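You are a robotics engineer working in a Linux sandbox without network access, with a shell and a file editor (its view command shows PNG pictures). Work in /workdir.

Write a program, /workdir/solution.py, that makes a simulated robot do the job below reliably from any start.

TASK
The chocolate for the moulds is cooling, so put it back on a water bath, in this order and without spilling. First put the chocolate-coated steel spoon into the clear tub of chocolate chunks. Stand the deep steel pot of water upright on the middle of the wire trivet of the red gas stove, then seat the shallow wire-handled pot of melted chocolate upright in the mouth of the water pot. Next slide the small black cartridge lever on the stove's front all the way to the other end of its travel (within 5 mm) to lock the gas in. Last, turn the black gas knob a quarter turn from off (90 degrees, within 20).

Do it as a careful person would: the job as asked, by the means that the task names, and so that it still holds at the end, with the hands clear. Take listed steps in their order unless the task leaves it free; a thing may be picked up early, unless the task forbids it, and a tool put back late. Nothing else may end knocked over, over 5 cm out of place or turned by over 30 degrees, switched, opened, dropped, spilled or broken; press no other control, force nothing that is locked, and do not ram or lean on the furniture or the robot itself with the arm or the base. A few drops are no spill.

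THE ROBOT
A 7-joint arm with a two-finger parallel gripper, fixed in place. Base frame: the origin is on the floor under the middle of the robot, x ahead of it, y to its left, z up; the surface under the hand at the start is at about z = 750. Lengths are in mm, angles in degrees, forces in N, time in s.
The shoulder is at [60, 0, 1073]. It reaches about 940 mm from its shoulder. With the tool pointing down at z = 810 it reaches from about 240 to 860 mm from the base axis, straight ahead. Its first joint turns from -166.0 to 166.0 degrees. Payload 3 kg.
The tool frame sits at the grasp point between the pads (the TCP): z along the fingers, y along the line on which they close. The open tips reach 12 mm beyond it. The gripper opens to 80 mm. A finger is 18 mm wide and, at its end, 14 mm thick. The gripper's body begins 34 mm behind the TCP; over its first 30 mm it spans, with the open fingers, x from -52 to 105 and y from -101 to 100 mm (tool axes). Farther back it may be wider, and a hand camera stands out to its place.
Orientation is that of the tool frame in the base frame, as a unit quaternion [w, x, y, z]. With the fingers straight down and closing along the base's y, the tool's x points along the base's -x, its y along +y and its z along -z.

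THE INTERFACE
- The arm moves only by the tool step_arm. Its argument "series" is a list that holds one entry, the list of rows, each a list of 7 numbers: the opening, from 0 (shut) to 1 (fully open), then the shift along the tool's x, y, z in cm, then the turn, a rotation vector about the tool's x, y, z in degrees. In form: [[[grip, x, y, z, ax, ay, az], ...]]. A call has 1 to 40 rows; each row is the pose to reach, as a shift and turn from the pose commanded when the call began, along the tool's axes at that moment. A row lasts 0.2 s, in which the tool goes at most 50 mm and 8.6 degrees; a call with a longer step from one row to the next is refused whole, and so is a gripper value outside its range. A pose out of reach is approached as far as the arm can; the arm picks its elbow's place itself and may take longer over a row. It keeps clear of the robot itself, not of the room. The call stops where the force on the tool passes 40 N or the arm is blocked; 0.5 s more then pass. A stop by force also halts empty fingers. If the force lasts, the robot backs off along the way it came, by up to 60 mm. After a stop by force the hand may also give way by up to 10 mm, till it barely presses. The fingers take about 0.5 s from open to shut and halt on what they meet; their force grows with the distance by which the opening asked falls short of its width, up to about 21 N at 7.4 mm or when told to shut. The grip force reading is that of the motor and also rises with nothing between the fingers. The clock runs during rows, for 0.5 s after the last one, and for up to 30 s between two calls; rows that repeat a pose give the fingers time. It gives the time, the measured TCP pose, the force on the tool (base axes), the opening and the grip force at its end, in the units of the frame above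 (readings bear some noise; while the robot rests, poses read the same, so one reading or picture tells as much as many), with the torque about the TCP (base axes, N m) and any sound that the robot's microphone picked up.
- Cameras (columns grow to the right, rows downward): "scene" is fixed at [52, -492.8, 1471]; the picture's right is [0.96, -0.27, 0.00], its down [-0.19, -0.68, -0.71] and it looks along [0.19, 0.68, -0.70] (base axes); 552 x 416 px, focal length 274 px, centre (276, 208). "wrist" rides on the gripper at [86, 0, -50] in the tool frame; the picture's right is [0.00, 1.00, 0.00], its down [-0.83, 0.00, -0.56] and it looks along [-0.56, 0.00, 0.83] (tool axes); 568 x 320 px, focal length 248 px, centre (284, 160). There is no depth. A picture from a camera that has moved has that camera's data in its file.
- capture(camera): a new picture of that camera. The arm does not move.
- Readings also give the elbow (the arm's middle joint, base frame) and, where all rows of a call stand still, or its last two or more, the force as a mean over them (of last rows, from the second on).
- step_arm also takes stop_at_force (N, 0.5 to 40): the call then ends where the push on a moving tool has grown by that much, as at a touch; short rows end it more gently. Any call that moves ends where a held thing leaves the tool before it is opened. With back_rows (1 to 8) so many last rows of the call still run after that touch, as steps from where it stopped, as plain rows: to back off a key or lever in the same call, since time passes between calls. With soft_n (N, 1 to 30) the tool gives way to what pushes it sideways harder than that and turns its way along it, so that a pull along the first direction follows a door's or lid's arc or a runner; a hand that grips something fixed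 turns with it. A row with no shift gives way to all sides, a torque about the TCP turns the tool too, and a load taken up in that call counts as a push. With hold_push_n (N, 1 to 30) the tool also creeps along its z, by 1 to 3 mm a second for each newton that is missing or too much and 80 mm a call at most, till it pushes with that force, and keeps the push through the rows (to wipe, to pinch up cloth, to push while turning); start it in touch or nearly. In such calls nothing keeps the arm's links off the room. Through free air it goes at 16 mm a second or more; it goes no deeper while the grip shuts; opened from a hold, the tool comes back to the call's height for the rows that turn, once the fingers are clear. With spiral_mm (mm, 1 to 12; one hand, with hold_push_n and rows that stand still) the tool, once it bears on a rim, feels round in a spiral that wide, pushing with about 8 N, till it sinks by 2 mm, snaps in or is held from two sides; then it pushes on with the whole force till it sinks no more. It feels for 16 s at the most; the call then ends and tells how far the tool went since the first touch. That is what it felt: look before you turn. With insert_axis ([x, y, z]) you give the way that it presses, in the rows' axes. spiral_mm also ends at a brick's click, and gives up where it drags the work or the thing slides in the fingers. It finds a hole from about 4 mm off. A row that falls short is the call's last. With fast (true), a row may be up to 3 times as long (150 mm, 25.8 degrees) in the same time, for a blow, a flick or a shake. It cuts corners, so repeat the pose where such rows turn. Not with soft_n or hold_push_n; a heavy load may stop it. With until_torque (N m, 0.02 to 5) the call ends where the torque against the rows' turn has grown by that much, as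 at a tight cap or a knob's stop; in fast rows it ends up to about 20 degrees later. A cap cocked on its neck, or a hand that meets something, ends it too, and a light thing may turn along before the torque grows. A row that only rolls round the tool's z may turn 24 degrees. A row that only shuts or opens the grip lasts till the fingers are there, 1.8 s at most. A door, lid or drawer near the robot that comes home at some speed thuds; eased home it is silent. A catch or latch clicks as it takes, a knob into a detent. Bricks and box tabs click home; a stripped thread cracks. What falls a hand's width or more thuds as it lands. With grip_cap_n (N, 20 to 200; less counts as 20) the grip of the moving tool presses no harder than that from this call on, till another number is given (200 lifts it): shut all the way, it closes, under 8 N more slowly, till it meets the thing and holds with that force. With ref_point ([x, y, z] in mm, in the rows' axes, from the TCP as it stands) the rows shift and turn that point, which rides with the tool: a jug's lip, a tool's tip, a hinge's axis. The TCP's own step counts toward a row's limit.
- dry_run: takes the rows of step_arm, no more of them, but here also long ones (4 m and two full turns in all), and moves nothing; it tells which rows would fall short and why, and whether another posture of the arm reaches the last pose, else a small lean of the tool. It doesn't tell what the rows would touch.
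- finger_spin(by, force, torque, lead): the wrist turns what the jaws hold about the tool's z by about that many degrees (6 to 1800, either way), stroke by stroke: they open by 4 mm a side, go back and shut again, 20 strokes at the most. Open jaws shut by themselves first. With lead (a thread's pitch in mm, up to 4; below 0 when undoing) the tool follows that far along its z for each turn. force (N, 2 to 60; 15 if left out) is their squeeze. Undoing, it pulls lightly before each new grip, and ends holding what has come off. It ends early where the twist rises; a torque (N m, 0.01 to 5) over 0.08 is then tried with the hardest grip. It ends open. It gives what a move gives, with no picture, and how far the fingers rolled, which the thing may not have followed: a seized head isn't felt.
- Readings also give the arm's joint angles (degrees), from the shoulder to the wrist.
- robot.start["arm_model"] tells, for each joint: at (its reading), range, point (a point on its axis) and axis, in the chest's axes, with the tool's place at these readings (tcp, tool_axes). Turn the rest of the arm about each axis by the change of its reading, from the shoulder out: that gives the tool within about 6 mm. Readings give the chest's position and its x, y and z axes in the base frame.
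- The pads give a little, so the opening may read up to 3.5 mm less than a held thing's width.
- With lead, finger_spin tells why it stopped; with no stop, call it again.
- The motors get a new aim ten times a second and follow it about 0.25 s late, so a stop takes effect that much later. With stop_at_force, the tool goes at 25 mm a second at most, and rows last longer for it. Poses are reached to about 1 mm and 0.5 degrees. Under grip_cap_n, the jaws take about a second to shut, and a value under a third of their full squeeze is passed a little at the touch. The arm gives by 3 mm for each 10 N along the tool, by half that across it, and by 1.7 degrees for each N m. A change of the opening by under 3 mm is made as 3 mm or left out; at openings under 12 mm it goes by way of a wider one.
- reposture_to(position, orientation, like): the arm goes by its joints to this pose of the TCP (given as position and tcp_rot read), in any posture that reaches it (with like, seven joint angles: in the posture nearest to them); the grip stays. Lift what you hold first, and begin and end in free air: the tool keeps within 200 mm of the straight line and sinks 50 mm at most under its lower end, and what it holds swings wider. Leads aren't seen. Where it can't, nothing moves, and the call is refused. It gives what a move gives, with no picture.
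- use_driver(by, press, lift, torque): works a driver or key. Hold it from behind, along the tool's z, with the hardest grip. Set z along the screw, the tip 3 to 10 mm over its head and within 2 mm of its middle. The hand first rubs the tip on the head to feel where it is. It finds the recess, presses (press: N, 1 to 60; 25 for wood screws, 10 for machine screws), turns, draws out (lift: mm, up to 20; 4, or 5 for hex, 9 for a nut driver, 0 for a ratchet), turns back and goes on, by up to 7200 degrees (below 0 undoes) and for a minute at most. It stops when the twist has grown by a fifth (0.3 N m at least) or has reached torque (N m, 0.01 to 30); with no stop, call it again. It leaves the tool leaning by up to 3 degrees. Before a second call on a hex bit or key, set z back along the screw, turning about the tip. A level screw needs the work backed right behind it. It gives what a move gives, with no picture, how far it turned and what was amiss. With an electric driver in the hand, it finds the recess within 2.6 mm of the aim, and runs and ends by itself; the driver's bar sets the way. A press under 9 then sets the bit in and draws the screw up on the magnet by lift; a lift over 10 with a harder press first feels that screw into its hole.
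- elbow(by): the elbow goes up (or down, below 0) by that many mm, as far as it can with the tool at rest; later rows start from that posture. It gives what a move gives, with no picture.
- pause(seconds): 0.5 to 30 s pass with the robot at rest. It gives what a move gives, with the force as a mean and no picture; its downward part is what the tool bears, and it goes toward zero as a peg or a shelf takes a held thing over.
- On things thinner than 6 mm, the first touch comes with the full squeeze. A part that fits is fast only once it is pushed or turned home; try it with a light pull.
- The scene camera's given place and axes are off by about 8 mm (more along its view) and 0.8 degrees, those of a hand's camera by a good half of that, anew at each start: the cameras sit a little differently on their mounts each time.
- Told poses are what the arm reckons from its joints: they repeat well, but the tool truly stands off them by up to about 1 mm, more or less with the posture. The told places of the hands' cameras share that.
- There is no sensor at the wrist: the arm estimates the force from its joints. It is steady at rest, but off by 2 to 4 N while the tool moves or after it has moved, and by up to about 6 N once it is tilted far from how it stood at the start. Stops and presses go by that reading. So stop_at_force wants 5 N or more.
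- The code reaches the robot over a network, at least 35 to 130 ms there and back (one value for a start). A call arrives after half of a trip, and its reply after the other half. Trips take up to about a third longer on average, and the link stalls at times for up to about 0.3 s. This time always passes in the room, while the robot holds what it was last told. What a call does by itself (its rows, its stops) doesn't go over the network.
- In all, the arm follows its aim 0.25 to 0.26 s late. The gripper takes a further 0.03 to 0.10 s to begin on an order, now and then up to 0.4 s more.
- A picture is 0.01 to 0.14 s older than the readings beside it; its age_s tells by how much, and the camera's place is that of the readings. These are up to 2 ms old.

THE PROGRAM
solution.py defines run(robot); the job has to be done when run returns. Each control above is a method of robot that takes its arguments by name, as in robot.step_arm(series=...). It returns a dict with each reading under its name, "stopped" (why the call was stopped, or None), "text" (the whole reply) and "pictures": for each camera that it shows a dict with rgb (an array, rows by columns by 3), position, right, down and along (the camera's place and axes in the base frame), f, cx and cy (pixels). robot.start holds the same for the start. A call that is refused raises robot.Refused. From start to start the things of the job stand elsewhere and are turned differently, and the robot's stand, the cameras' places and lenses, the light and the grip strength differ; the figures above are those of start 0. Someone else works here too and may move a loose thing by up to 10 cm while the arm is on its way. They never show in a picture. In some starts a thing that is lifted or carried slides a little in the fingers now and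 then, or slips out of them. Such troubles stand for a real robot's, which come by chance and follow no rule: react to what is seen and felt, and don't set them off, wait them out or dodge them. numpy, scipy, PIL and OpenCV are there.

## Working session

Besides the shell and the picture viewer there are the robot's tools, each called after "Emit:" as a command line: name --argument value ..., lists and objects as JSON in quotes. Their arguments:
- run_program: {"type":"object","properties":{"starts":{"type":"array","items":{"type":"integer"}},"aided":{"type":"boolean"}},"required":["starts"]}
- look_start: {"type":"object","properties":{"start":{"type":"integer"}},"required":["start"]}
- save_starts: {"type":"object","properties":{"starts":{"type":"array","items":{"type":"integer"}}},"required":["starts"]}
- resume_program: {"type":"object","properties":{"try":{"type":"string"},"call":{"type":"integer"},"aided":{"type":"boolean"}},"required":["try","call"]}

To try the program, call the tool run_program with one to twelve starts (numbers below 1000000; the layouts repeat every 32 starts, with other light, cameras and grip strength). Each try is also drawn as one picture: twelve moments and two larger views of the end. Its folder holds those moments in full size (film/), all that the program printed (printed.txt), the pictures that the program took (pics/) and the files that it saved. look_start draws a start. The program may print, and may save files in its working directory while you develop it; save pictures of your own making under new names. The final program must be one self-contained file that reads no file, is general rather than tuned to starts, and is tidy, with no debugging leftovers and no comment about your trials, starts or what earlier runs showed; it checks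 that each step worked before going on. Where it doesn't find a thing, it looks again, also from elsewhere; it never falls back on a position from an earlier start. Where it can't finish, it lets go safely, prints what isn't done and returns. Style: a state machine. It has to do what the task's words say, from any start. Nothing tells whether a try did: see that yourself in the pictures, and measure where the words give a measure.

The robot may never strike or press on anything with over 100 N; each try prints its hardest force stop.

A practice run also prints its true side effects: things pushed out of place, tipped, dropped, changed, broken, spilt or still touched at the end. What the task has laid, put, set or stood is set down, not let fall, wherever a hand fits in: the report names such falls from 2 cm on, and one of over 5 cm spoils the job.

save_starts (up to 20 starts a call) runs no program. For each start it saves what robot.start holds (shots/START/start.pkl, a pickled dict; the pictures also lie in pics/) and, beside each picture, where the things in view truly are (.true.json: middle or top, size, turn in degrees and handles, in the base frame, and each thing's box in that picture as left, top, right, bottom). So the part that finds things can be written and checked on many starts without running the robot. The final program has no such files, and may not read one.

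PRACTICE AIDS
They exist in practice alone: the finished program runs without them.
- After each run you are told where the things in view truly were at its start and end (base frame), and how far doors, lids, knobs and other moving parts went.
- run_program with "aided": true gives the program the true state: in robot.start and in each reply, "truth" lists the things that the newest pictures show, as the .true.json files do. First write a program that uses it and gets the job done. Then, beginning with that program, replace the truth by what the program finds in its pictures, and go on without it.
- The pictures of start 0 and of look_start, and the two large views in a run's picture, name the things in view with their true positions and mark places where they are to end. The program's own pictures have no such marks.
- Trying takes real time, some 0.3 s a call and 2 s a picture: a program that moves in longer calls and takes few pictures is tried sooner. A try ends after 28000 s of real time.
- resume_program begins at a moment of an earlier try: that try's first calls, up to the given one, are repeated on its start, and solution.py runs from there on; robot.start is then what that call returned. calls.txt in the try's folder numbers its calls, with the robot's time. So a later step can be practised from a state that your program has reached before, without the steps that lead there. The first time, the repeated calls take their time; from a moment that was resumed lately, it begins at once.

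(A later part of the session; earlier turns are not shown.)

```bash
cd /workdir && ls && wc -l src/*.py && cat src/d_job.py
```

```text
__pycache__
dev
log.txt
mk.sh
pics
runs
shots
solution.py
src
start0
tmp
tools
   54 src/a_head.py
  317 src/b_vision.py
  151 src/c_arm.py
  437 src/d_job.py
  959 total


# ------------------------------------------------------------------ grasps

Grasp = namedtuple("Grasp", "shape position rotation opening widths level")

EMPTY = 0.3  # shut fingers that read less than this hold nothing
ON_TRIVET = TRIVET.height + 96  # the height of the water pot's rim when it stands there
SEATED = ON_TRIVET + 10  # and that of the melting pot's rim in it
WALL = 30  # how far under the rim the water pot is pinched
BULK = {STOVE: (127, 156), TUB: (95, 69), WATER_POT: (65, 65), MELTING_POT: (65, 65)}  # half sizes
PALM = np.array([(x, y, -34) for x in (-31, 0, 31) for y in range(-99, 100, 9)]
                + [(100, y, -46) for y in (-25, 25)])


def room(position, rotation, seen):
    """The least distance from the hand's body to the bulky things."""
    points, distances = position + PALM @ rotation.T, []
    for shape, half in BULK.items():
        local = (points - seen[shape].place) @ turn(Z, seen[shape].yaw)
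        distances.append(np.c_[abs(local[:, :2]) - half, local[:, 2]].max(1).min())
    return min(distances)


def spoon_grasp(spoon, seen):
    """Pinch the handle near its neck, leaning aside no more than the neighbours demand."""
    grasps = []
    for lean in (0, 14, -14, 28, -28):
        rotation = tool(spoon.yaw, lean, spoon.yaw - 90)
        tip = 12 * -rotation[2, 2] + 27 * abs(rotation[2, 1])  # how far the lower finger hangs
        position = at(spoon.place - 20 * way(spoon.yaw) - 3 * rotation[:, 2], TABLE + 1.2 + tip)
        grasps.append(Grasp(SPOON, position, rotation, 26, (EMPTY, 13), TABLE + 195))
    return max(grasps, key=lambda grasp: min(room(grasp.position, grasp.rotation, seen), 10))


def spoon_release(tub):
    """The pose that lays the spoon aslant on the chunks, with the hand clear of the far side."""
    across = bearing(tub.place) + (tub.yaw - bearing(tub.place)) % 180
    heading = across - 28
    position = tub.place - 3 * way(across - 90) - 19 * way(heading) + 11 * Z
    for extra in range(0, 21, 2):
        rotation = turn(way(bearing(position) - 90), extra) @ tool(heading, 28, heading - 90)
        if stretch(position + 20 * Z, rotation) < REACH:
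            break
    return position, rotation


def water_pot_grasp(pot):
    """Pinch the wall deep down, a quarter turn from the handle, on the handier side."""
    side = min((pot.yaw + 90, pot.yaw - 90),
               key=lambda angle: abs(apart(pot.place + 57.5 * way(angle), SHOULDER) - 520))
    heading = min((side + 90, side - 90), key=lambda angle: abs(wrap(angle - bearing(pot.place))))
    return Grasp(WATER_POT, pot.place + 57.5 * way(side) - WALL * Z, tool(heading), 44, (2.5, 9),
                 ON_TRIVET - WALL + 45)


def melting_pot_grasp(pot):
    """Pinch both wires of the handle close to the rim."""
    rotation = tool(pot.yaw, 36, pot.yaw + 180)
    position = pot.place + 81.5 * way(pot.yaw) + 2 * rotation[:, 2]
    return Grasp(MELTING_POT, position, rotation, 62, (30, 41), SEATED + 76)


# --------------------------------------------------------------------- job

class Job:
    """What is known of the room, and the work of each state."""

    def __init__(self, robot):
        self.arm = Arm(robot)
        self.mount = None
        self.seen = {}  # the last known pose of each shape
        self.grasp = None  # how the thing in the hand was taken
        self.rounds = 0
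        self.tub_view = None  # the pose and the view of the last look into the tub
        self.parking = None  # where the melting pot has stood on the table

    # ---- looking

    def look(self):
        return View(self.arm.picture(), self.arm.gap, self.mount)

    def go(self, position, rotation):
        """Travel, gently and at the carrying height if something is held."""
        if self.grasp:
            self.arm.travel(position, rotation, self.grasp.level, 22)
            self.check_grip()
        else:
            self.arm.travel(position, rotation)

    def look_round(self, *shapes):
        """Search the whole table from above, each time from other places."""
        swing, pictures = (0, 12, -12)[self.rounds % 3], []
        self.rounds += 1
        if not self.grasp:
            self.arm.opening = 80
        for angle, radius, lean in ((15, 290, -10), (-35, 290, -10),
                                    (-25, 500, -6), (0, 500, -6), (25, 500, -6)):
            heading = angle + swing
            self.go(at(SHOULDER + radius * way(heading), TABLE + 400), tool(heading, lean))
            pictures.append(self.arm.picture())
        if not self.seen:
            self.mount = Mount(pictures)
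        views = [View(picture, self.arm.gap, self.mount) for picture in pictures]
        for shape in shapes:
            self.seen[shape] = match(views, shape, at(600 * X, shape.height), 650, shape.yaws, 2.0)

    def inspect(self, shape, near):
        """Look for a thing near a place from two sides, and in doubt from a third."""
        views = []
        if not self.grasp:
            self.arm.opening = 80
        for swing in (-22, 22, 0):
            pose = viewpoint(near, 250, bearing(near) + swing, -16)
            self.go(*pose)
            views.append(self.look())
            found = find(views, shape, near, 130) if len(views) > 1 else None
            if found and apart(found.place, near) < 15:
                break
        if found and shape is WATER_POT:
            handle = match(views, STRAP, found.place - 9 * Z, 2, STRAP.yaws, 1.0)
            found = found._replace(yaw=handle.yaw)
        if found and shape is TUB:
            self.tub_view = pose, views[-1]
        if found:
            self.seen[shape] = found
        return found

    def locate(self, shape):
        """Find a thing where it was last seen, or else anywhere on the table."""
        if not self.inspect(shape, self.seen[shape].place):
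            self.look_round(shape)
            if not self.inspect(shape, self.seen[shape].place):
                raise Setback(f"the {shape.name} is not to be seen")
        return self.seen[shape]

    def approach(self, shape, hover):
        """Hover over a thing and make sure from there that it has not been moved."""
        for _ in range(3):
            known = self.seen[shape]
            self.go(*hover(known))
            found = refine([self.look()], shape, known, 45)
            if found.score > 0.7 * shape.enough and apart(found.place, known.place) < 17:
                self.seen[shape] = found
                return found
            self.locate(shape)
        raise Setback(f"the {shape.name} is not where it seemed to be")

    # ---- handling

    def check_grip(self):
        if self.arm.gap < self.grasp.widths[0]:
            raise Setback(f"the {self.grasp.shape.name} has slipped")

    def take(self, grasp):
        arm, name = self.arm, grasp.shape.name
        arm.opening = grasp.opening
        arm.move(grasp.position + 65 * Z, grasp.rotation, 25)
        self.lower(grasp.position, 8, 9, name)
        if grasp.shape is SPOON:
            arm.pluck(11)
        else:
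            arm.grip(FIRM)
        if not grasp.widths[0] < arm.gap < grasp.widths[1]:
            raise Setback(f"the fingers missed the {name}")
        self.grasp = grasp

    def lift(self):
        self.arm.move(self.arm.position + 30 * Z, pace=6)
        self.arm.rise(self.grasp.level, 18)
        self.check_grip()

    def inner_side(self):
        """Which finger is inside the water pot, as a sign along the tool's y."""
        inward = self.seen[WATER_POT].place - self.grasp.position
        return np.sign(inward @ self.grasp.rotation[:, 1])

    def lift_water_pot(self):
        """Lift it under watch: if its wall no longer hides the inner finger, it has slid."""
        arm, grasp = self.arm, self.grasp
        for level in np.arange(grasp.position[2], grasp.level, 10) + 10:
            arm.move(at(grasp.position, level), pace=5)
            self.check_grip()
            if self.mount.shows_finger(arm.picture(), arm.gap, self.inner_side()):
                raise Setback("the water pot is sliding out of the fingers")

    def lower(self, position, force, slack, name):
        """Feel down to the position; a touch more than slack above it is a setback."""
        for _ in range(2):
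            touched = self.arm.feel(position, force)
            if self.grasp:
                self.check_grip()
            if self.arm.position[2] < position[2] + slack:
                return touched
            self.arm.move(self.arm.position + 8 * Z)
        raise Setback(f"something is in the way of the {name}")

    def set_down(self, position, slack):
        """Lower the pot in the hand until it stands, which it should near this TCP position."""
        name = self.grasp.shape.name
        if not self.lower(position - 10 * Z, 6, slack + 10, name):
            raise Setback(f"there is nothing under the {name}")
        self.let_go()

    def let_go(self):
        self.arm.jaws(14 if self.grasp.shape is SPOON else self.grasp.opening)
        self.grasp = None
        self.arm.rise(self.arm.position[2] + 65, 12)

    def recover(self):
        """After a setback: put back what is held, put down what dangles, bring the hand clear."""
        arm, grasp = self.arm, self.grasp
        if grasp:
            arm.jaws(0)
            if arm.gap < grasp.widths[0]:
                below = at(arm.position, grasp.shape.height)
                self.seen[grasp.shape] = self.seen[grasp.shape]._replace(place=below)
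            elif apart(arm.position, grasp.position) > 5:
                arm.rise(grasp.level, 18)
                self.go(grasp.position + 40 * Z, grasp.rotation)
        if grasp and arm.gap > EMPTY:
            if not arm.touching:
                arm.feel(at(arm.position, grasp.position[2] - 5), 9)
            self.let_go()
        else:
            self.grasp = None
            arm.jaws(min(arm.gap + 20, 80))
            arm.move(tucked(arm.position - 40 * arm.rotation[:, 2], arm.rotation), pace=12)
        arm.unwind()

    # ---- states

    def survey(self):
        self.seen = {}
        self.arm.unwind()
        self.look_round(STOVE, TRIVET, TUB, SPOON, MELTING_POT, WATER_POT)
        if self.mount.quality < 0.15:
            raise Setback("the camera could not be set by the fingers")
        self.locate(STOVE)
        self.locate(TUB)

    def take_spoon(self):
        self.locate(SPOON)
        spoon = self.approach(SPOON, lambda spoon: viewpoint(spoon.place, 205, spoon.yaw, -16))
        grasp = spoon_grasp(spoon, self.seen)
        if room(grasp.position, grasp.rotation, self.seen) < -5:
            raise Setback("there is no room for the hand at the spoon")
        self.take(grasp)
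        self.lift()

    def lay_spoon(self):
        def hover(tub):
            position, rotation = spoon_release(tub)
            return tucked(position + 100 * Z + 30 * rotation[:, 0], rotation), rotation

        position, rotation = spoon_release(self.approach(TUB, hover))
        self.arm.move(position + 40 * Z, rotation, 20)
        self.lower(position - 6 * Z, 5, 30, SPOON.name)
        self.seen[SPOON] = self.seen[SPOON]._replace(place=at(position, SPOON.height))
        self.let_go()

    def check_spoon(self):
        """The spoon is in if it left the hand at the tub, whose inside now looks otherwise."""
        (pose, before), tub = self.tub_view, self.seen[TUB]
        self.arm.opening = 80
        self.go(*pose)
        after = self.look()
        self.tub_view = pose, after
        inside = np.mgrid[-80:81, -55:56, -15:-14].reshape(3, 161, 111).T @ turn(Z, tub.yaw).T
        left_there = apart(self.seen[SPOON].place, tub.place) < 130
        if not left_there or change(before, after, tub.place + inside) < 0.04:
            raise Setback("the spoon is not in the tub")

    def take_water_pot(self):
        if self.seen[WATER_POT].place[2] < TRIVET.height:
            self.locate(TRIVET)
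        self.locate(WATER_POT)
        pot = self.approach(WATER_POT, lambda pot: viewpoint(pot.place, 170, bearing(pot.place), 0))
        self.take(water_pot_grasp(pot))
        self.lift_water_pot()

    def stand_water_pot(self):
        """Set it down with the hand on its near side; the lean makes up for the grip's give."""
        middle = self.seen[TRIVET].place
        away = bearing(middle)
        position = at(middle - 57.5 * way(away), ON_TRIVET - WALL)
        self.go(at(position, self.grasp.level), tool(away - 90 * self.inner_side(), 4, away))
        self.set_down(position, WALL + 8)

    def check_water_pot(self):
        middle = at(self.seen[TRIVET].place, ON_TRIVET)
        pot = self.inspect(WATER_POT, middle)
        if not pot or apart(pot.place, middle) > 12:
            raise Setback("the water pot is not on the middle of the trivet")

    def take_melting_pot(self):
        def hover(pot):
            grasp = melting_pot_grasp(pot)
            return grasp.position + 100 * Z, grasp.rotation

        self.locate(MELTING_POT)
        pot = self.approach(MELTING_POT, hover)
        self.parking = self.parking or pot
        self.take(melting_pot_grasp(pot))
        self.lift()

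    def seat_melting_pot(self):
        """Seat it with its handle away from the controls, after a look at how it hangs."""
        seat = Found(at(self.seen[WATER_POT].place, SEATED), self.seen[STOVE].yaw + 151, 0)
        usual = melting_pot_grasp(seat)
        self.go(at(usual.position, usual.level), usual.rotation)
        view, expected = self.look(), self.arm.position + seat.place - usual.position
        rim = max((match([view], HELD_RIM, expected - sag * Z, 16, [seat.yaw], 1.0)
                   for sag in range(-8, 21, 2)), key=lambda found: found.score)
        if rim.score < HELD_RIM.enough:
            raise Setback("the melting pot hangs askew in the fingers")
        position = at(self.arm.position + seat.place - rim.place, usual.position[2])
        self.arm.move(at(position, usual.level), usual.rotation, 10)
        self.set_down(position, 18)

    def spot_melting_pot(self):
        if not self.inspect(MELTING_POT, at(self.seen[WATER_POT].place, SEATED)):
            raise Setback("the melting pot is not on the water pot")

    def check_melting_pot(self):
        if apart(self.seen[MELTING_POT].place, self.seen[WATER_POT].place) > 10:
            raise Setback("the melting pot does not sit where the water pot's mouth was")

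    def park_melting_pot(self):
        """Put it back on the table, so that the water pot can be seen and set right."""
        self.take_melting_pot()
        grasp = melting_pot_grasp(self.parking)
        self.go(at(grasp.position, grasp.level), grasp.rotation)
        self.set_down(grasp.position, 18)
        self.seen[MELTING_POT] = self.parking

    def face_panel(self):
        """Look at the stove's front, and note where the knob's axis meets it."""
        for _ in range(2):
            stove = self.seen[STOVE]
            back, right = way(stove.yaw), way(stove.yaw - 90)
            guess = at(stove.place - 135.5 * back + 79 * right, PANEL.height)
            self.arm.opening = 80
            self.go(guess - 70 * back + 28 * right + 58 * Z, tool(stove.yaw, 35))
            view = self.look()
            found = match([view], PANEL, guess, 12, PANEL.yaws, PANEL.cell, (right, Z))
            if found.score >= PANEL.enough:
                return Panel(view, at(found.place, PANEL.height), back, right)
            self.arm.rise(CLEAR)
            self.locate(STOVE)
        raise Setback("the control panel is not to be seen")

    def lock_cartridge(self):
        """Press the lever down with the shut fingers."""
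        arm, panel = self.arm, self.face_panel()
        if panel.locked():
            return
        arm.jaws(0)
        arm.move(panel.point(56, 52, 20), pace=15)
        arm.feel(panel.point(56, 9, 20), 14, 4)
        arm.feel(panel.point(56, 2, 20), 8, 1)
        arm.move(panel.point(56, 50, 24), pace=15)
        if not self.face_panel().locked():
            raise Setback("the lever is not at the end of its travel")

    def turn_knob(self):
        """Sweep the knob's ridge round with the right finger, then pinch it upright."""
        arm, panel, opening = self.arm, self.face_panel(), 56
        if not panel.locked():
            raise Setback("the lever has not stayed down")
        if abs(panel.knob_angle() - 90) < 10:
            return
        sweep = (13 + 4.5j) * np.exp(-1j * np.radians(np.arange(0, 81, 8))) - opening / 2 + 15j
        stroke = [panel.point(tip.real, tip.imag, 27) for tip in (*(sweep[0] + [10j, 5j]), *sweep)]
        arm.opening = opening
        arm.move(stroke[0] + 10 * Z, pace=15)
        if arm.send([(point, arm.rotation) for point in stroke], stop_at_force=15):
            raise Setback("the knob does not turn")
        arm.move(panel.point(0, 2, 27), pace=5)
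        arm.grip(SOFT)
        arm.jaws(40)
        arm.move(panel.point(0, 40, 60), pace=15)
        if abs(self.face_panel().knob_angle() - 90) > 12:
            raise Setback("the knob is not at a quarter turn")

    def withdraw(self):
        self.arm.move(self.arm.position - 100 * way(self.seen[STOVE].yaw) + 150 * Z)


# ----------------------------------------------------------- state machine

GOALS = ("the spoon in the tub", "the water pot on the trivet", "the melting pot in the water pot",
         "the cartridge locked", "the gas knob turned", "the hand drawn back")
State = namedtuple("State", "done on_success on_setback")  # done: how many goals are reached
STATES = {
    Job.survey: State(0, Job.take_spoon, Job.survey),
    Job.take_spoon: State(0, Job.lay_spoon, Job.take_spoon),
    Job.lay_spoon: State(0, Job.check_spoon, Job.check_spoon),
    Job.check_spoon: State(0, Job.take_water_pot, Job.take_spoon),
    Job.take_water_pot: State(1, Job.stand_water_pot, Job.take_water_pot),
    Job.stand_water_pot: State(1, Job.check_water_pot, Job.check_water_pot),
    Job.check_water_pot: State(1, Job.take_melting_pot, Job.take_water_pot),
    Job.take_melting_pot: State(2, Job.seat_melting_pot, Job.take_melting_pot),
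    Job.seat_melting_pot: State(2, Job.spot_melting_pot, Job.spot_melting_pot),
    Job.spot_melting_pot: State(2, Job.check_melting_pot, Job.check_water_pot),
    Job.check_melting_pot: State(2, Job.lock_cartridge, Job.park_melting_pot),
    Job.park_melting_pot: State(2, Job.check_water_pot, Job.spot_melting_pot),
    Job.lock_cartridge: State(3, Job.turn_knob, Job.lock_cartridge),
    Job.turn_knob: State(4, Job.withdraw, Job.lock_cartridge),
    Job.withdraw: State(5, None, None),
}
MOST_VISITS = 5


def run(robot):
    job, state, visits = Job(robot), Job.survey, Counter()
    while state and visits[state] < MOST_VISITS:
        visits[state] += 1
        try:
            state(job)
            state = STATES[state].on_success
        except Setback as setback:
            print(f"{state.__name__}: {setback}")
            if not recovered(job):
                break
            state = STATES[state].on_setback
    print(f"Not done: {', '.join(GOALS[STATES[state].done:])}." if state else "Done.")


def recovered(job):
    for _ in range(3):
        try:
            job.recover()
            return True
        except Setback as setback:
            print(f"recover: {setback}")
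    return False
```

```bash
cd /workdir && cat src/c_arm.py && cat src/a_head.py
```

```text
# --------------------------------------------------------------------- arm

WRIST = 207.0  # from the TCP back to the wrist's centre
REACH = 695.0  # the longest stretch that leaves the elbow well bent
CLEAR = TABLE + 265  # a TCP height at which the empty hand passes over everything
SOFT, FIRM = 20, 200  # caps on the grip force


class Setback(Exception):
    """A step has not worked."""


def stretch(position, rotation):
    """How far upper arm and forearm have to span for this pose."""
    span = position - WRIST * rotation[:, 2] - SHOULDER
    along = span @ rotation[:, 2]
    return np.hypot(along, np.linalg.norm(span - along * rotation[:, 2]) - 88)


def tucked(position, rotation):
    """The position, drawn toward the robot until it is within reach."""
    return position - max(stretch(position, rotation) - REACH, 0) * 1.1 * way(bearing(position))


def viewpoint(target, distance, heading, lean):
    """A pose that points the camera at the target, more obliquely if that is far away."""
    for lean in range(lean, 31, 2):
        rotation = tool(heading, lean)
        position = target - rotation @ (CAMERA + distance * CAMERA_AXES[2])
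        if stretch(position, rotation) < REACH:
            break
    return tucked(position, rotation), rotation


def split(position, rotation):
    """An orientation as a tilt and a heading that suits the range of the last joint."""
    axis = np.cross(-Z, rotation[:, 2])
    sine = np.linalg.norm(axis)
    tilt = axis * np.arctan2(sine, -rotation[2, 2]) / max(sine, 1e-9)
    ahead = -Rotation.from_rotvec(-tilt).apply(rotation[:, 0])
    middle = bearing(position - WRIST * rotation[:, 2]) + 45
    return tilt, middle + wrap(np.degrees(np.arctan2(ahead[1], ahead[0])) - middle)


class Arm:
    """Smooth moves and guarded moves to poses of the base frame."""

    def __init__(self, robot):
        self.robot = robot
        self.read(robot.start)
        self.opening = self.gap
        self.touching = False  # whether the last move ended at a touch

    def read(self, reply):
        w, *xyz = reply["tcp_rot"]
        self.position = np.array(reply["position"], float)
        self.rotation = Rotation.from_quat([*xyz, w]).as_matrix()
        self.gap = reply["finger_gap"]

    def send(self, poses, first_openings=(), **options):
        """Run one row to each pose.  True if they ended at a touch that was asked for."""
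        openings = [*first_openings, *[self.opening] * len(poses)]
        rows = [[float(value) for value in (
            min(opening / 80, 1), *(position - self.position) @ self.rotation / 10,
            *np.degrees(Rotation.from_matrix(self.rotation.T @ rotation).as_rotvec()))]
            for opening, (position, rotation) in zip(openings, poses)]
        try:
            reply = self.robot.step_arm(series=[rows], **options)
        except self.robot.Refused as refusal:
            raise Setback(f"a move was refused: {refusal}") from refusal
        self.read(reply)
        if reply["stopped"] and "stop_at_force" not in options:
            raise Setback(f"a move was stopped: {reply['stopped']}")
        return bool(reply["stopped"])

    def move(self, position, rotation=None, pace=45):
        """Glide to a pose in rows of at most pace mm."""
        rotation = self.rotation if rotation is None else rotation
        self.touching = False
        for allowed in (3, 8):
            self.glide(position, rotation, pace)
            twist = np.degrees(Rotation.from_matrix(self.rotation.T @ rotation).magnitude())
            if max(np.linalg.norm(self.position - position), twist) < allowed:
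                return
        raise Setback("a pose is out of reach")

    def glide(self, position, rotation, pace):
        start, (tilt, heading) = self.position, split(self.position, self.rotation)
        last_tilt, last_heading = split(position, rotation)
        angle = 1.1 * np.hypot(last_heading - heading, np.degrees(np.linalg.norm(last_tilt - tilt)))
        length = np.linalg.norm(position - start)
        count = np.pi / 2 * max(length / pace, angle / min(pace / 5, 7.5), 1)
        calls = int(max(count / 40, angle / 165)) + 1
        ease = (1 - np.cos(np.linspace(0, np.pi, int(count / calls) + 2)[1:])) / 2
        for call in range(calls):
            self.send([(start + share * (position - start),
                        Rotation.from_rotvec(tilt + share * (last_tilt - tilt)).as_matrix()
                        @ tool(heading + share * (last_heading - heading)))
                       for share in (call + ease) / calls])

    def rise(self, level, pace=45):
        if self.position[2] < level - 5:
            self.move(tucked(at(self.position, level), self.rotation), pace=pace)

    def travel(self, position, rotation, level=CLEAR, pace=45):
        """Move to a pose; any long way is covered no lower than level."""
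        if apart(position, self.position) > 150:
            self.rise(level, pace)
            if position[2] < level - 5:
                self.move(tucked(at(position, level), rotation), rotation, pace)
        self.move(position, rotation, pace)

    def unwind(self):
        """Bring the empty hand high over the middle, with the elbow in its usual place."""
        self.rise(TABLE + 320)
        with suppress(self.robot.Refused):
            self.read(self.robot.reposture_to(
                position=[350, 0, TABLE + 400], orientation=[0, 0, 1, 0],
                like=[0, -43, 0, 144, 0, 79, 0]))

    def feel(self, position, force, pace=3):
        """Go straight toward the position, as far as a touch.  True if there was one."""
        count = min(int(np.linalg.norm(position - self.position) / pace) + 1, 40)
        steps = np.linspace(self.position, position, count + 1)[1:]
        self.touching = self.send([(step, self.rotation) for step in steps], stop_at_force=force)
        return self.touching

    def jaws(self, opening):
        self.opening = opening
        self.send([(self.position, self.rotation)] * 5)

    def grip(self, cap):
        """Shut the fingers with at most this force."""
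        self.opening = 0
        self.send([(self.position, self.rotation)] * 5, grip_cap_n=cap)

    def pluck(self, width):
        """Close in to this width with the lower finger kept low, then shut softly on the rise.

        A flat thing rolls on edge in the pinch; this way it does not press on what is under it.
        """
        dip = (self.opening - width) / 2 * abs(self.rotation[2, 1]) * self.rotation[:, 2]
        self.opening = width
        self.send([(self.position + shift, self.rotation) for shift in (0, dip)], grip_cap_n=SOFT)
        self.opening = 0
        self.send([(self.position + rise * Z, self.rotation) for rise in (2, 5, 5, 5, 5)], [width])

    def picture(self):
        return self.robot.capture(camera="wrist")["pictures"]["wrist"]
"""Put the melted chocolate back on its water bath.

A state machine lays the spoon in the tub, stands the water pot on the trivet,
seats the melting pot in it, locks the cartridge and turns the gas knob.  Things
are found by matching their outlines in wrist pictures that are flattened onto
the plane of each outline.  Lengths are in mm, angles in degrees, forces in N.
"""
from collections import Counter, namedtuple
from contextlib import suppress

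import cv2
import numpy as np
from scipy.optimize import minimize
from scipy.spatial.transform import Rotation

X, Y, Z = np.eye(3)
TABLE = 750.0
SHOULDER = np.array([60.0, 0.0, 1073.0])
CAMERA = np.array([86.0, 0.0, -50.0])  # the wrist camera, in the tool frame
CAMERA_AXES = np.array([[0, 1, 0], [-0.8269, 0, -0.5625], [-0.5625, 0, 0.8269]])


# ---------------------------------------------------------------- geometry

def way(angle):
    """The level unit vector at this angle from the base's x."""
    return np.array([np.cos(np.radians(angle)), np.sin(np.radians(angle)), 0.0])


def wrap(angle):
    return (angle + 180) % 360 - 180


def at(point, z):
    return np.array([point[0], point[1], z], float)


def apart(a, b):
    """The level distance between two points."""
    return np.hypot(a[0] - b[0], a[1] - b[1])


def bearing(point):
    return np.degrees(np.arctan2(point[1] - SHOULDER[1], point[0] - SHOULDER[0]))


def turn(axis, angle):
    return Rotation.from_rotvec(axis * np.radians(angle)).as_matrix()


def tool(heading, lean=0.0, toward=None):
    """Fingers down with the camera looking along heading, then tipped by lean."""
    toward = heading if toward is None else toward
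    return turn(way(toward - 90), lean) @ turn(Z, heading) @ np.diag([-1.0, 1.0, -1.0])
```

```bash
cd /workdir && ls runs | tail -8; ls runs/059_start6424; cat dev/wrap.py; cat dev/e18.py; head -c 6000 runs/059_start6424/log.txt; diff tmp/src_v3/d_job.py src/d_job.py; diff tmp/src_v3/c_arm.py src/c_arm.py
```

```text
053_start7838
054_start6424
055_start7838
056_start7838
057_start8040
058_start8040
059_start6424
059_start6626
calls.txt
film
film.png
log.txt
pics
printed.txt
solution.py
trials.txt
v_01_survey.pkl
v_02_survey.pkl
v_03_survey.pkl
v_04_survey.pkl
v_05_survey.pkl
v_06_survey.pkl
v_07_survey.pkl
v_08_survey.pkl
v_09_survey.pkl
v_10_take_water_pot.pkl
v_11_take_water_pot.pkl
v_12_take_water_pot.pkl
v_13_take_water_pot.pkl
v_14_take_water_pot.pkl
v_15_take_water_pot.pkl
v_16_take_water_pot.pkl
v_17_take_water_pot.pkl
v_18_take_water_pot.pkl
v_19_take_water_pot.pkl
v_20_take_water_pot.pkl
v_21_take_water_pot.pkl
v_22_take_water_pot.pkl
v_23_take_water_pot.pkl
v_24_take_water_pot.pkl
v_25_take_water_pot.pkl
v_26_take_water_pot.pkl
v_27_take_water_pot.pkl
v_28_take_water_pot.pkl
v_29_take_water_pot.pkl
v_30_take_water_pot.pkl
v_31_check_water_pot.pkl
v_32_check_water_pot.pkl
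v_33_take_melting_pot.pkl
v_34_take_melting_pot.pkl
v_35_take_melting_pot.pkl
v_36_seat_melting_pot.pkl
v_37_spot_melting_pot.pkl
v_38_spot_melting_pot.pkl
v_39_spot_melting_pot.pkl
v_40_park_melting_pot.pkl
v_41_park_melting_pot.pkl
v_42_park_melting_pot.pkl
v_43_spot_melting_pot.pkl
v_44_spot_melting_pot.pkl
v_45_spot_melting_pot.pkl
v_46_check_water_pot.pkl
v_47_check_water_pot.pkl
v_48_check_water_pot.pkl
v_49_take_water_pot.pkl
v_50_take_water_pot.pkl
v_51_take_water_pot.pkl
v_52_take_water_pot.pkl
v_53_take_water_pot.pkl
v_54_take_water_pot.pkl
v_55_take_water_pot.pkl
v_56_take_water_pot.pkl
v_57_take_water_pot.pkl
v_58_take_water_pot.pkl
v_59_take_water_pot.pkl
v_60_take_water_pot.pkl
v_61_take_water_pot.pkl
v_62_take_water_pot.pkl
v_63_take_water_pot.pkl
v_64_take_water_pot.pkl
v_65_take_water_pot.pkl
v_66_take_water_pot.pkl
v_67_take_water_pot.pkl
v_68_take_water_pot.pkl
v_69_take_water_pot.pkl
v_70_take_water_pot.pkl
v_71_take_water_pot.pkl
v_72_take_water_pot.pkl


# ======================= development wrapper =======================
import pickle, time, builtins
def _log(*a):
    with open('log.txt','a') as f: builtins.print(' '.join(map(str,a)).replace('.0,',',').replace('.0]',']').replace(', ',','),file=f)
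_T={}; _N=[0]; _J=[None]; _ST=['']
_KEY={'spoon':'dessert spoon','tub':'chocolate chunk tub','water pot':'steel water pot','melting pot':'melting pot'}
class _Robot:
    def __init__(s,r): s.r=r; s.start=r.start; s.Refused=r.Refused; s.note(r.start); s.last=r.start
    def note(s,r):
        for t in r.get('truth') or []:
            n=t['name']; o=_T.get(n); g=_J[0] and _J[0].grasp
            if o and n in _KEY.values() and not(g and _KEY[g.shape.name]==n) and np.linalg.norm(np.subtract(t['centre'],o['centre']))>12 and _ST[0][:3] not in('lay','sta','sea'):
                _log('MOVED',n,o['centre'],o['yaw'],'->',t['centre'],t['yaw'])
            _T[n]=t
    def step_arm(s,series,**kw):
        r=s.r.step_arm(series=series,**kw); s.note(r); s.last=r; g=_J[0].grasp; o=g and _T.get(_KEY[g.shape.name])
        _log('  step',len(series[0]),kw.get('stop_at_force',''),'t',r['clock'],r['position'],'f',r['contact_force'],'gap',r['finger_gap'],r['gripper_force'],'knob',_T.get('gas knob',{}).get('now'),'q',[round(x) for x in r['joint angles']],(r['stopped'] or '')[:70],o and (o['centre'],o['yaw'],o['tilt']) or '')
        return r
    def reposture_to(s,**kw):
        r=s.r.reposture_to(**kw); s.note(r); _log('  repo t',r['clock'],r['position'],[round(x) for x in r['joint angles']],r['stopped'] or ''); return r
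    def capture(s,camera):
        r=s.r.capture(camera=camera); s.note(r); _N[0]+=1; a=_J[0].arm
        pickle.dump(dict(pic=r['pictures']['wrist'],T=dict(_T),p=a.position,R=a.rotation,gap=a.gap),open(f'v_{_N[0]:02d}_{_ST[0]}.pkl','wb'))
        _log('  pic',_N[0]); return r
_room=room
def _spy(name):
    f=globals()[name]
    def g(*a,**k):
        r=f(*a,**k)
        if name=='match':
            if (a[5]!=2.0 or a[1] is SPOON or a[3]>200) and (a[1] is not HELD_RIM or r.score>.55): _log('    match',a[1].name,len(a[0]),'reach',a[3],r.place.round(1).tolist(),r.yaw,'%.2f'%r.score)
        else: _log('   ',name,np.round(r,3))
        return r
    globals()[name]=g
for _n in('match','change','room'): _spy(_n)
_sf=Mount.shows_finger
def _sf2(s,picture,gap,side):
    _log('    finger %.2f'%s.contrast(brightness(picture["rgb"], 1), s.shift, gap, [side])[0]); return _sf(s,picture,gap,side)
Mount.shows_finger=_sf2
def _wrap_state(f):
    def g(job):
        _J[0]=job; _ST[0]=f.__name__; _log('==',f.__name__)
        try: return f(job)
        except Setback as e: _log('SETBACK',e); raise
    g.__name__=f.__name__; return g
_W={f:_wrap_state(f) for f in STATES}; _W[None]=None
STATES={_W[f]:State(s.done,_W[s.on_success],_W[s.on_setback]) for f,s in STATES.items()}
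Job.survey=_W[Job.survey]
_run=run
def run(robot):
    _run(_Robot(robot))

_mg=melting_pot_grasp; _ROLL=[0]
_take=Job.take
def _take2(job,g):
    if g.shape is MELTING_POT and _ROLL[0]:
        h=job.seen[MELTING_POT].yaw
        _take(job,g._replace(rotation=turn(way(h),_ROLL[0])@g.rotation)); job.grasp=g; _ROLL[0]=0
    else: _take(job,g)
Job.take=_take2
def run(robot):
    job=Job(_Robot(robot)); _J[0]=job; arm=job.arm; S={f.__name__:f for f in STATES}; out=open('trials.txt','w')
    def upto(state,end):
        for _ in range(14):
            if state.__name__==end: return True
            try: state(job); state=STATES[state].on_success
            except Setback as e:
                print('   ',state.__name__,e,file=out,flush=True); recovered(job); state=STATES[state].on_setback
    S['survey'](job)
    upto(S['take_water_pot'],'take_melting_pot')
    for roll in ROLLS:
        _ROLL[0]=roll; _log('TRIAL',roll)
        ok=upto(S['take_melting_pot'],'lock_cartridge')
        print(roll,ok,[(_T[n]['centre'],_T[n]['tilt']) for n in('steel water pot','melting pot','wire trivet')],file=out,flush=True)
        if not ok or not upto(S['park_melting_pot'],'take_melting_pot'): break
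== survey
  repo t 2.0 [349.7,0.1,1149.7] [0,-50,0,150,0,80,0] 
  step 5  t 3.7 [339.9,74.9,1150.5] f [-1.4,0.7,-0.4] gap 80.0 0.0 knob 0.0 q [8,-43,5,144,3,89,-4]  
  pic 1
  step 12  t 6.8 [297.6,-167.3,1149.3] f [-0.8,0.5,-1.1] gap 80.0 0.2 knob 0.0 q [-18,-44,-13,143,-8,90,9]  
  pic 2
  step 8  t 9.2 [513.8,-210.8,1149.7] f [-1.3,0.8,0.3] gap 80.0 0.0 knob 0.0 q [-10,-7,-14,114,-2,79,2]  
  pic 3
  step 8  t 11.6 [559.9,0.5,1149.4] f [-0.9,1.1,-0.5] gap 80.0 0.0 knob 0.0 q [2,-7,-1,114,0,79,0]  
  pic 4
  step 8  t 13.9 [512.7,211,1150.5] f [-0.2,0.2,-1] gap 80.0 0.1 knob 0.0 q [13,-7,11,114,1,80,-1]  
  pic 5
    match stove 5 reach 650 [814,-30,834] -3.0 0.51
    match trivet 5 reach 650 [808,4,863] 0.0 0.38
    match tub 5 reach 650 [838,344,837] 96.0 0.50
    match spoon 5 reach 650 [628,100,766] 90.0 0.28
    match melting pot 5 reach 650 [626,386,806] 168.0 0.38
    match water pot 5 reach 650 [390,-188,844] 0.0 0.53
  step 14  t 27.9 [789.4,-18.1,1013.5] f [-1,0.9,-1.5] gap 80.0 0.0 knob 0.0 q [-1,46,-2,57,6,87,20]  
  step 2  t 28.9 [790.6,-19.2,998.2] f [-1.3,0.3,-0.4] gap 80.0 0.0 knob 0.0 q [-1,46,-2,58,6,85,20]  
  pic 6
  step 11  t 31.9 [788.6,-39.2,998.5] f [-0.7,1.7,-0.5] gap 80.0 0.1 knob 0.0 q [-3,46,1,60,-5,84,-20]  
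  pic 7
    match stove 2 reach 8 [813,-30,834] -1.5 0.64
  step 2  t 33.7 [788.7,-39.2,1014.4] f [0.1,1.7,-1.9] gap 80.0 0.0 knob 0.0 q [-3,45,1,58,-5,86,-20]  
  step 14  t 37.1 [766.5,341.6,1016.6] f [-0.7,-0.8,0.3] gap 80.0 0.2 knob 0.0 q [24,46,4,58,-5,70,26]  
  step 2  t 38.2 [767.5,341.6,987.4] f [-0.6,0.2,0.2] gap 80.0 0.0 knob 0.0 q [24,47,4,61,-6,66,27]  
  pic 8
  step 11  t 41.2 [788.6,292.9,987.1] f [-0.5,1,-0.3] gap 80.0 0.2 knob 0.0 q [14,48,12,62,-7,66,-21]  
  pic 9
    match tub 2 reach 8 [844,346,837] 95.0 0.74
== take_water_pot
  step 2  t 42.5 [789,293.6,1015.4] f [-0.5,1.3,-0.6] gap 80.0 0.1 knob 0.0 q [14,47,12,58,-7,70,-21]  
  step 16  t 46.3 [784.4,13.7,1026.7] f [-0.8,0.2,-0.5] gap 80.0 0.1 knob 0.0 q [0,44,-1,58,4,88,21]  
  pic 10
  step 11  t 49.3 [783.3,-6.2,1026.3] f [-0.8,1,-0.4] gap 80.0 0.0 knob 0.0 q [-1,44,3,59,-6,87,-21]  
  pic 11
    match trivet 2 reach 8 [812,4,863] 0.0 0.59
  step 18  t 53.7 [383.9,-180.9,1016.4] f [-1.8,0.9,-1.2] gap 80.0 0.0 knob 0.0 q [-19,-18,-12,144,2,69,20]  
  step 2  t 54.8 [384,-180.5,1009.7] f [-1,-0.2,-0.7] gap 80.0 0.0 knob 0.0 q [-19,-18,-12,145,2,68,20]  
  pic 12
  step 11  t 57.7 [381.3,-186,1009.8] f [-0.7,0.4,-1.1] gap 80.0 0.1 knob 0.0 q [-14,-18,-13,145,-10,68,-14]  
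  pic 13
    match water pot 2 reach 8 [389,-189,844] 0.0 0.65
    match water pot's handle 2 reach 2 [391,-190,835] -16.0 0.10
  step 7  t 60.5 [380.1,-185.1,934.8] f [-0.3,-0.5,-0.1] gap 80.0 0.0 knob 0.0 q [-18,-18,-13,160,-7,38,5]  
  pic 14
    match water pot 1 reach 45 [390,-189,844] -16.0 0.61
  step 6  t 62.5 [374,-244,878.4] f [-0.9,0.6,-0.3] gap 44.0 0.1 knob 0.0 q [-17,-3,-22,157,-2,26,-20]  
  step 22 8 t 67.6 [373.9,-243.8,814.3] f [-0.9,0.6,0.2] gap 44.0 0.1 knob 0.0 q [-18,10,-17,156,12,15,-31]  
  step 5  t 69.4 [374.1,-243.7,815.3] f [-0.8,2.9,2.1] gap 5.0 30.0 knob 0.0 q [-19,10,-17,156,14,16,-32]  
  step 3  t 70.6 [373.9,-244.9,821.9] f [-1.6,0.3,-3.5] gap 4.7 30.4 knob 0.0 q [-17,8,-19,156,9,16,-28]  ([407,-200,801],-107,4)
  pic 15
    finger -0.01
  step 4  t 72.2 [374.7,-244.5,834.3] f [0.1,0.6,-5.2] gap 4.7 29.9 knob 0.0 q [-16,6,-20,156,6,18,-26]  ([408,-200,813],-107,4)
  pic 16
    finger -0.01
  step 4  t 73.8 [373.5,-244.3,844.8] f [0.4,0.9,-4.3] gap 4.7 29.4 knob 0.0 q [-16,3,-21,157,3,20,-24]  ([406,-199,823],-107,4)
  pic 17
    finger -0.01
  step 3  t 75.2 [374.3,-244.2,854.3] f [-0.3,0.4,-4.5] gap 4.7 29.9 knob 0.0 q [-16,2,-22,157,1,22,-22]  ([407,-199,833],-107,4)
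  pic 18
    finger -0.00
  step 4  t 76.7 [374.2,-244.3,863.2] f [-1.8,0.6,-5.3] gap 4.7 30.2 knob 0.0 q [-16,0,-22,157,-1,24,-21]  ([407,-199,842],-107,4)
  pic 19
    finger -0.01
  step 4  t 78.3 [373.7,-244,874] f [-0.7,0.6,-5.9] gap 4.7 29.7 knob 0.0 q [-16,-2,-22,157,-3,26,-20]  ([407,-199,853],-107,4)
  pic 20
    finger -0.01
  step 4  t 79.9 [374.6,-244,884.3] f [-1.4,0.9,-5.1] gap 4.7 29.6 knob 0.0 q [-17,-4,-22,157,-4,28,-19]  ([407,-199,863],-107,4)
  pic 21
    finger -0.01
  step 4  t 81.5 [374.1,-244.7,894] f [-0.9,0.4,-5.8] gap 4.7 30.0 knob 0.0 q [-17,-6,-22,156,-5,29,-18]  ([407,-200,873],-107,4)
  pic 22
    finger -0.00
  step 4  t 83.2 [373.7,-244.6,904] f [-1.8,1.3,-5.2] gap 4.7 30.1 knob 0.0 q [-18,-8,-21,156,-6,31,-18]  ([407,-200,883],-107,4)
  pic 23
    finger -0.00
  step 4  t 84.7 [374.2,-244.5,914.2] f [-0.6,0.4,-5.1] gap 4.7 29.7 knob 0.0 q [-18,-10,-21,156,-7,33,-17]  ([407,-200,893],-107,4)
  pic 24
    finger -0.00
  step 4  t 86.3 [374.3,-243.9,923.7] f [-0.8,0.9,-5.7] gap 4.7 30.0 knob 0.0 q [-18,-11,-21,156,-7,35,-16]  ([407,-199,902],-107,4)
  pic 25
    finger -0.00
  step 4  t 87.9 [374.5,-244.4,934.5] f [-1.2,1.5,-5.6] gap 4.7 29.8 knob 0.0 q [-18,-13,-20,155,-8,37,-16]  ([407,-199,913],-107,4)
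  pic 26
    finger -0.00
  step 3  t 89.3 [373.7,-243.8,943.4] f [-1.4,1.4,-5.3] gap 4.7 30.0 knob 0.0 q [-19,-14,-20,155,-8,39,-16]  ([406,-199,922],-107,4)
  pic 27
    finger -0.01
  step 4  t 90.8 [374.3,-245,954.6] f [-1.2,1.4,-4.8] gap 4.7 30.4 knob 0.0 q [-19,-16,-20,154,-8,41,-16]  ([407,-200,933],-107,4)
  pic 28
    finger -0.00
  step 3  t 92.2 [374.2,-244.1,963.9] f [-1.6,-0.2,-5.1] gap 4.7 30.2 knob 0.0 q [-19,-17,-20,154,-9,43,-15]  ([407,-199,943],-107,4)
  pic 29
    finger -0.00
  step 4  t 93.8 [374.2,-244.5,973.4] f [-1.1,0.4,-5.7] gap 4.7 30.4 knob 0.0 q [-19,-18,-20,153,-9,44,-15]  ([407,-200,952],-107,4)
  pic 30
    finger -0.00
== stand_water_pot
  step 33  t 101.2 [754.5,4,976.2] f [-1.4,0,-4.5] gap 4.0 30.6 knob 0.0 q [3,28,-3,94,2,54,89]  ([808,-14,951],175,2)
  step 20 6 t 105.2 [754.1,3.7,936.9] f [-0.6,-0.3,-4.5] gap 4.0 30.3 knob 0.0 q [3,31,-3,95,2,49,89] stopped in row 17: the force on the tool changed by as much as was ask ([808,-15,912],175,0)
75a76
>         self.parking = None  # where the melting pot has stood on the table
151,152c152,153
<         if self.arm.gap < EMPTY:
<             raise Setback(f"the {self.grasp.shape.name} has slipped out")
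---
>         if self.arm.gap < self.grasp.widths[0]:
>             raise Setback(f"the {self.grasp.shape.name} has slipped")
210c211
<         """After a setback: put back what is held, and bring the hand clear."""
---
>         """After a setback: put back what is held, put down what dangles, bring the hand clear."""
214,215c215,218
<         if grasp and arm.gap > EMPTY:
<             if apart(arm.position, grasp.position) > 5:
---
>             if arm.gap < grasp.widths[0]:
>                 below = at(arm.position, grasp.shape.height)
>                 self.seen[grasp.shape] = self.seen[grasp.shape]._replace(place=below)
>             elif apart(arm.position, grasp.position) > 5:
218c221,223
<             arm.feel(grasp.position - 5 * Z, 9)
---
>         if grasp and arm.gap > EMPTY:
>             if not arm.touching:
>                 arm.feel(at(arm.position, grasp.position[2] - 5), 9)
221,223d225
<             if grasp:
<                 below = at(arm.position, grasp.shape.height)
<                 self.seen[grasp.shape] = self.seen[grasp.shape]._replace(place=below)
256c258
<         self.lower(position - 6 * Z, 5, 21, SPOON.name)
---
>         self.lower(position - 6 * Z, 5, 30, SPOON.name)
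300c302,304
<         self.take(melting_pot_grasp(self.approach(MELTING_POT, hover)))
---
>         pot = self.approach(MELTING_POT, hover)
>         self.parking = self.parking or pot
>         self.take(melting_pot_grasp(pot))
323c327,335
<             raise Setback("the melting pot does not sit in the mouth of the water pot")
---
>             raise Setback("the melting pot does not sit where the water pot's mouth was")
> 
>     def park_melting_pot(self):
>         """Put it back on the table, so that the water pot can be seen and set right."""
>         self.take_melting_pot()
>         grasp = melting_pot_grasp(self.parking)
>         self.go(at(grasp.position, grasp.level), grasp.rotation)
>         self.set_down(grasp.position, 18)
>         self.seen[MELTING_POT] = self.parking
394c406,407
<     Job.check_melting_pot: State(2, Job.lock_cartridge, Job.take_melting_pot),
---
>     Job.check_melting_pot: State(2, Job.lock_cartridge, Job.park_melting_pot),
>     Job.park_melting_pot: State(2, Job.check_water_pot, Job.spot_melting_pot),
53a54
>         self.touching = False  # whether the last move ended at a touch
79a81
>         self.touching = False
125c127,128
<         return self.send([(step, self.rotation) for step in steps], stop_at_force=force)
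---
>         self.touching = self.send([(step, self.rotation) for step in steps], stop_at_force=force)
>         return self.touching
```

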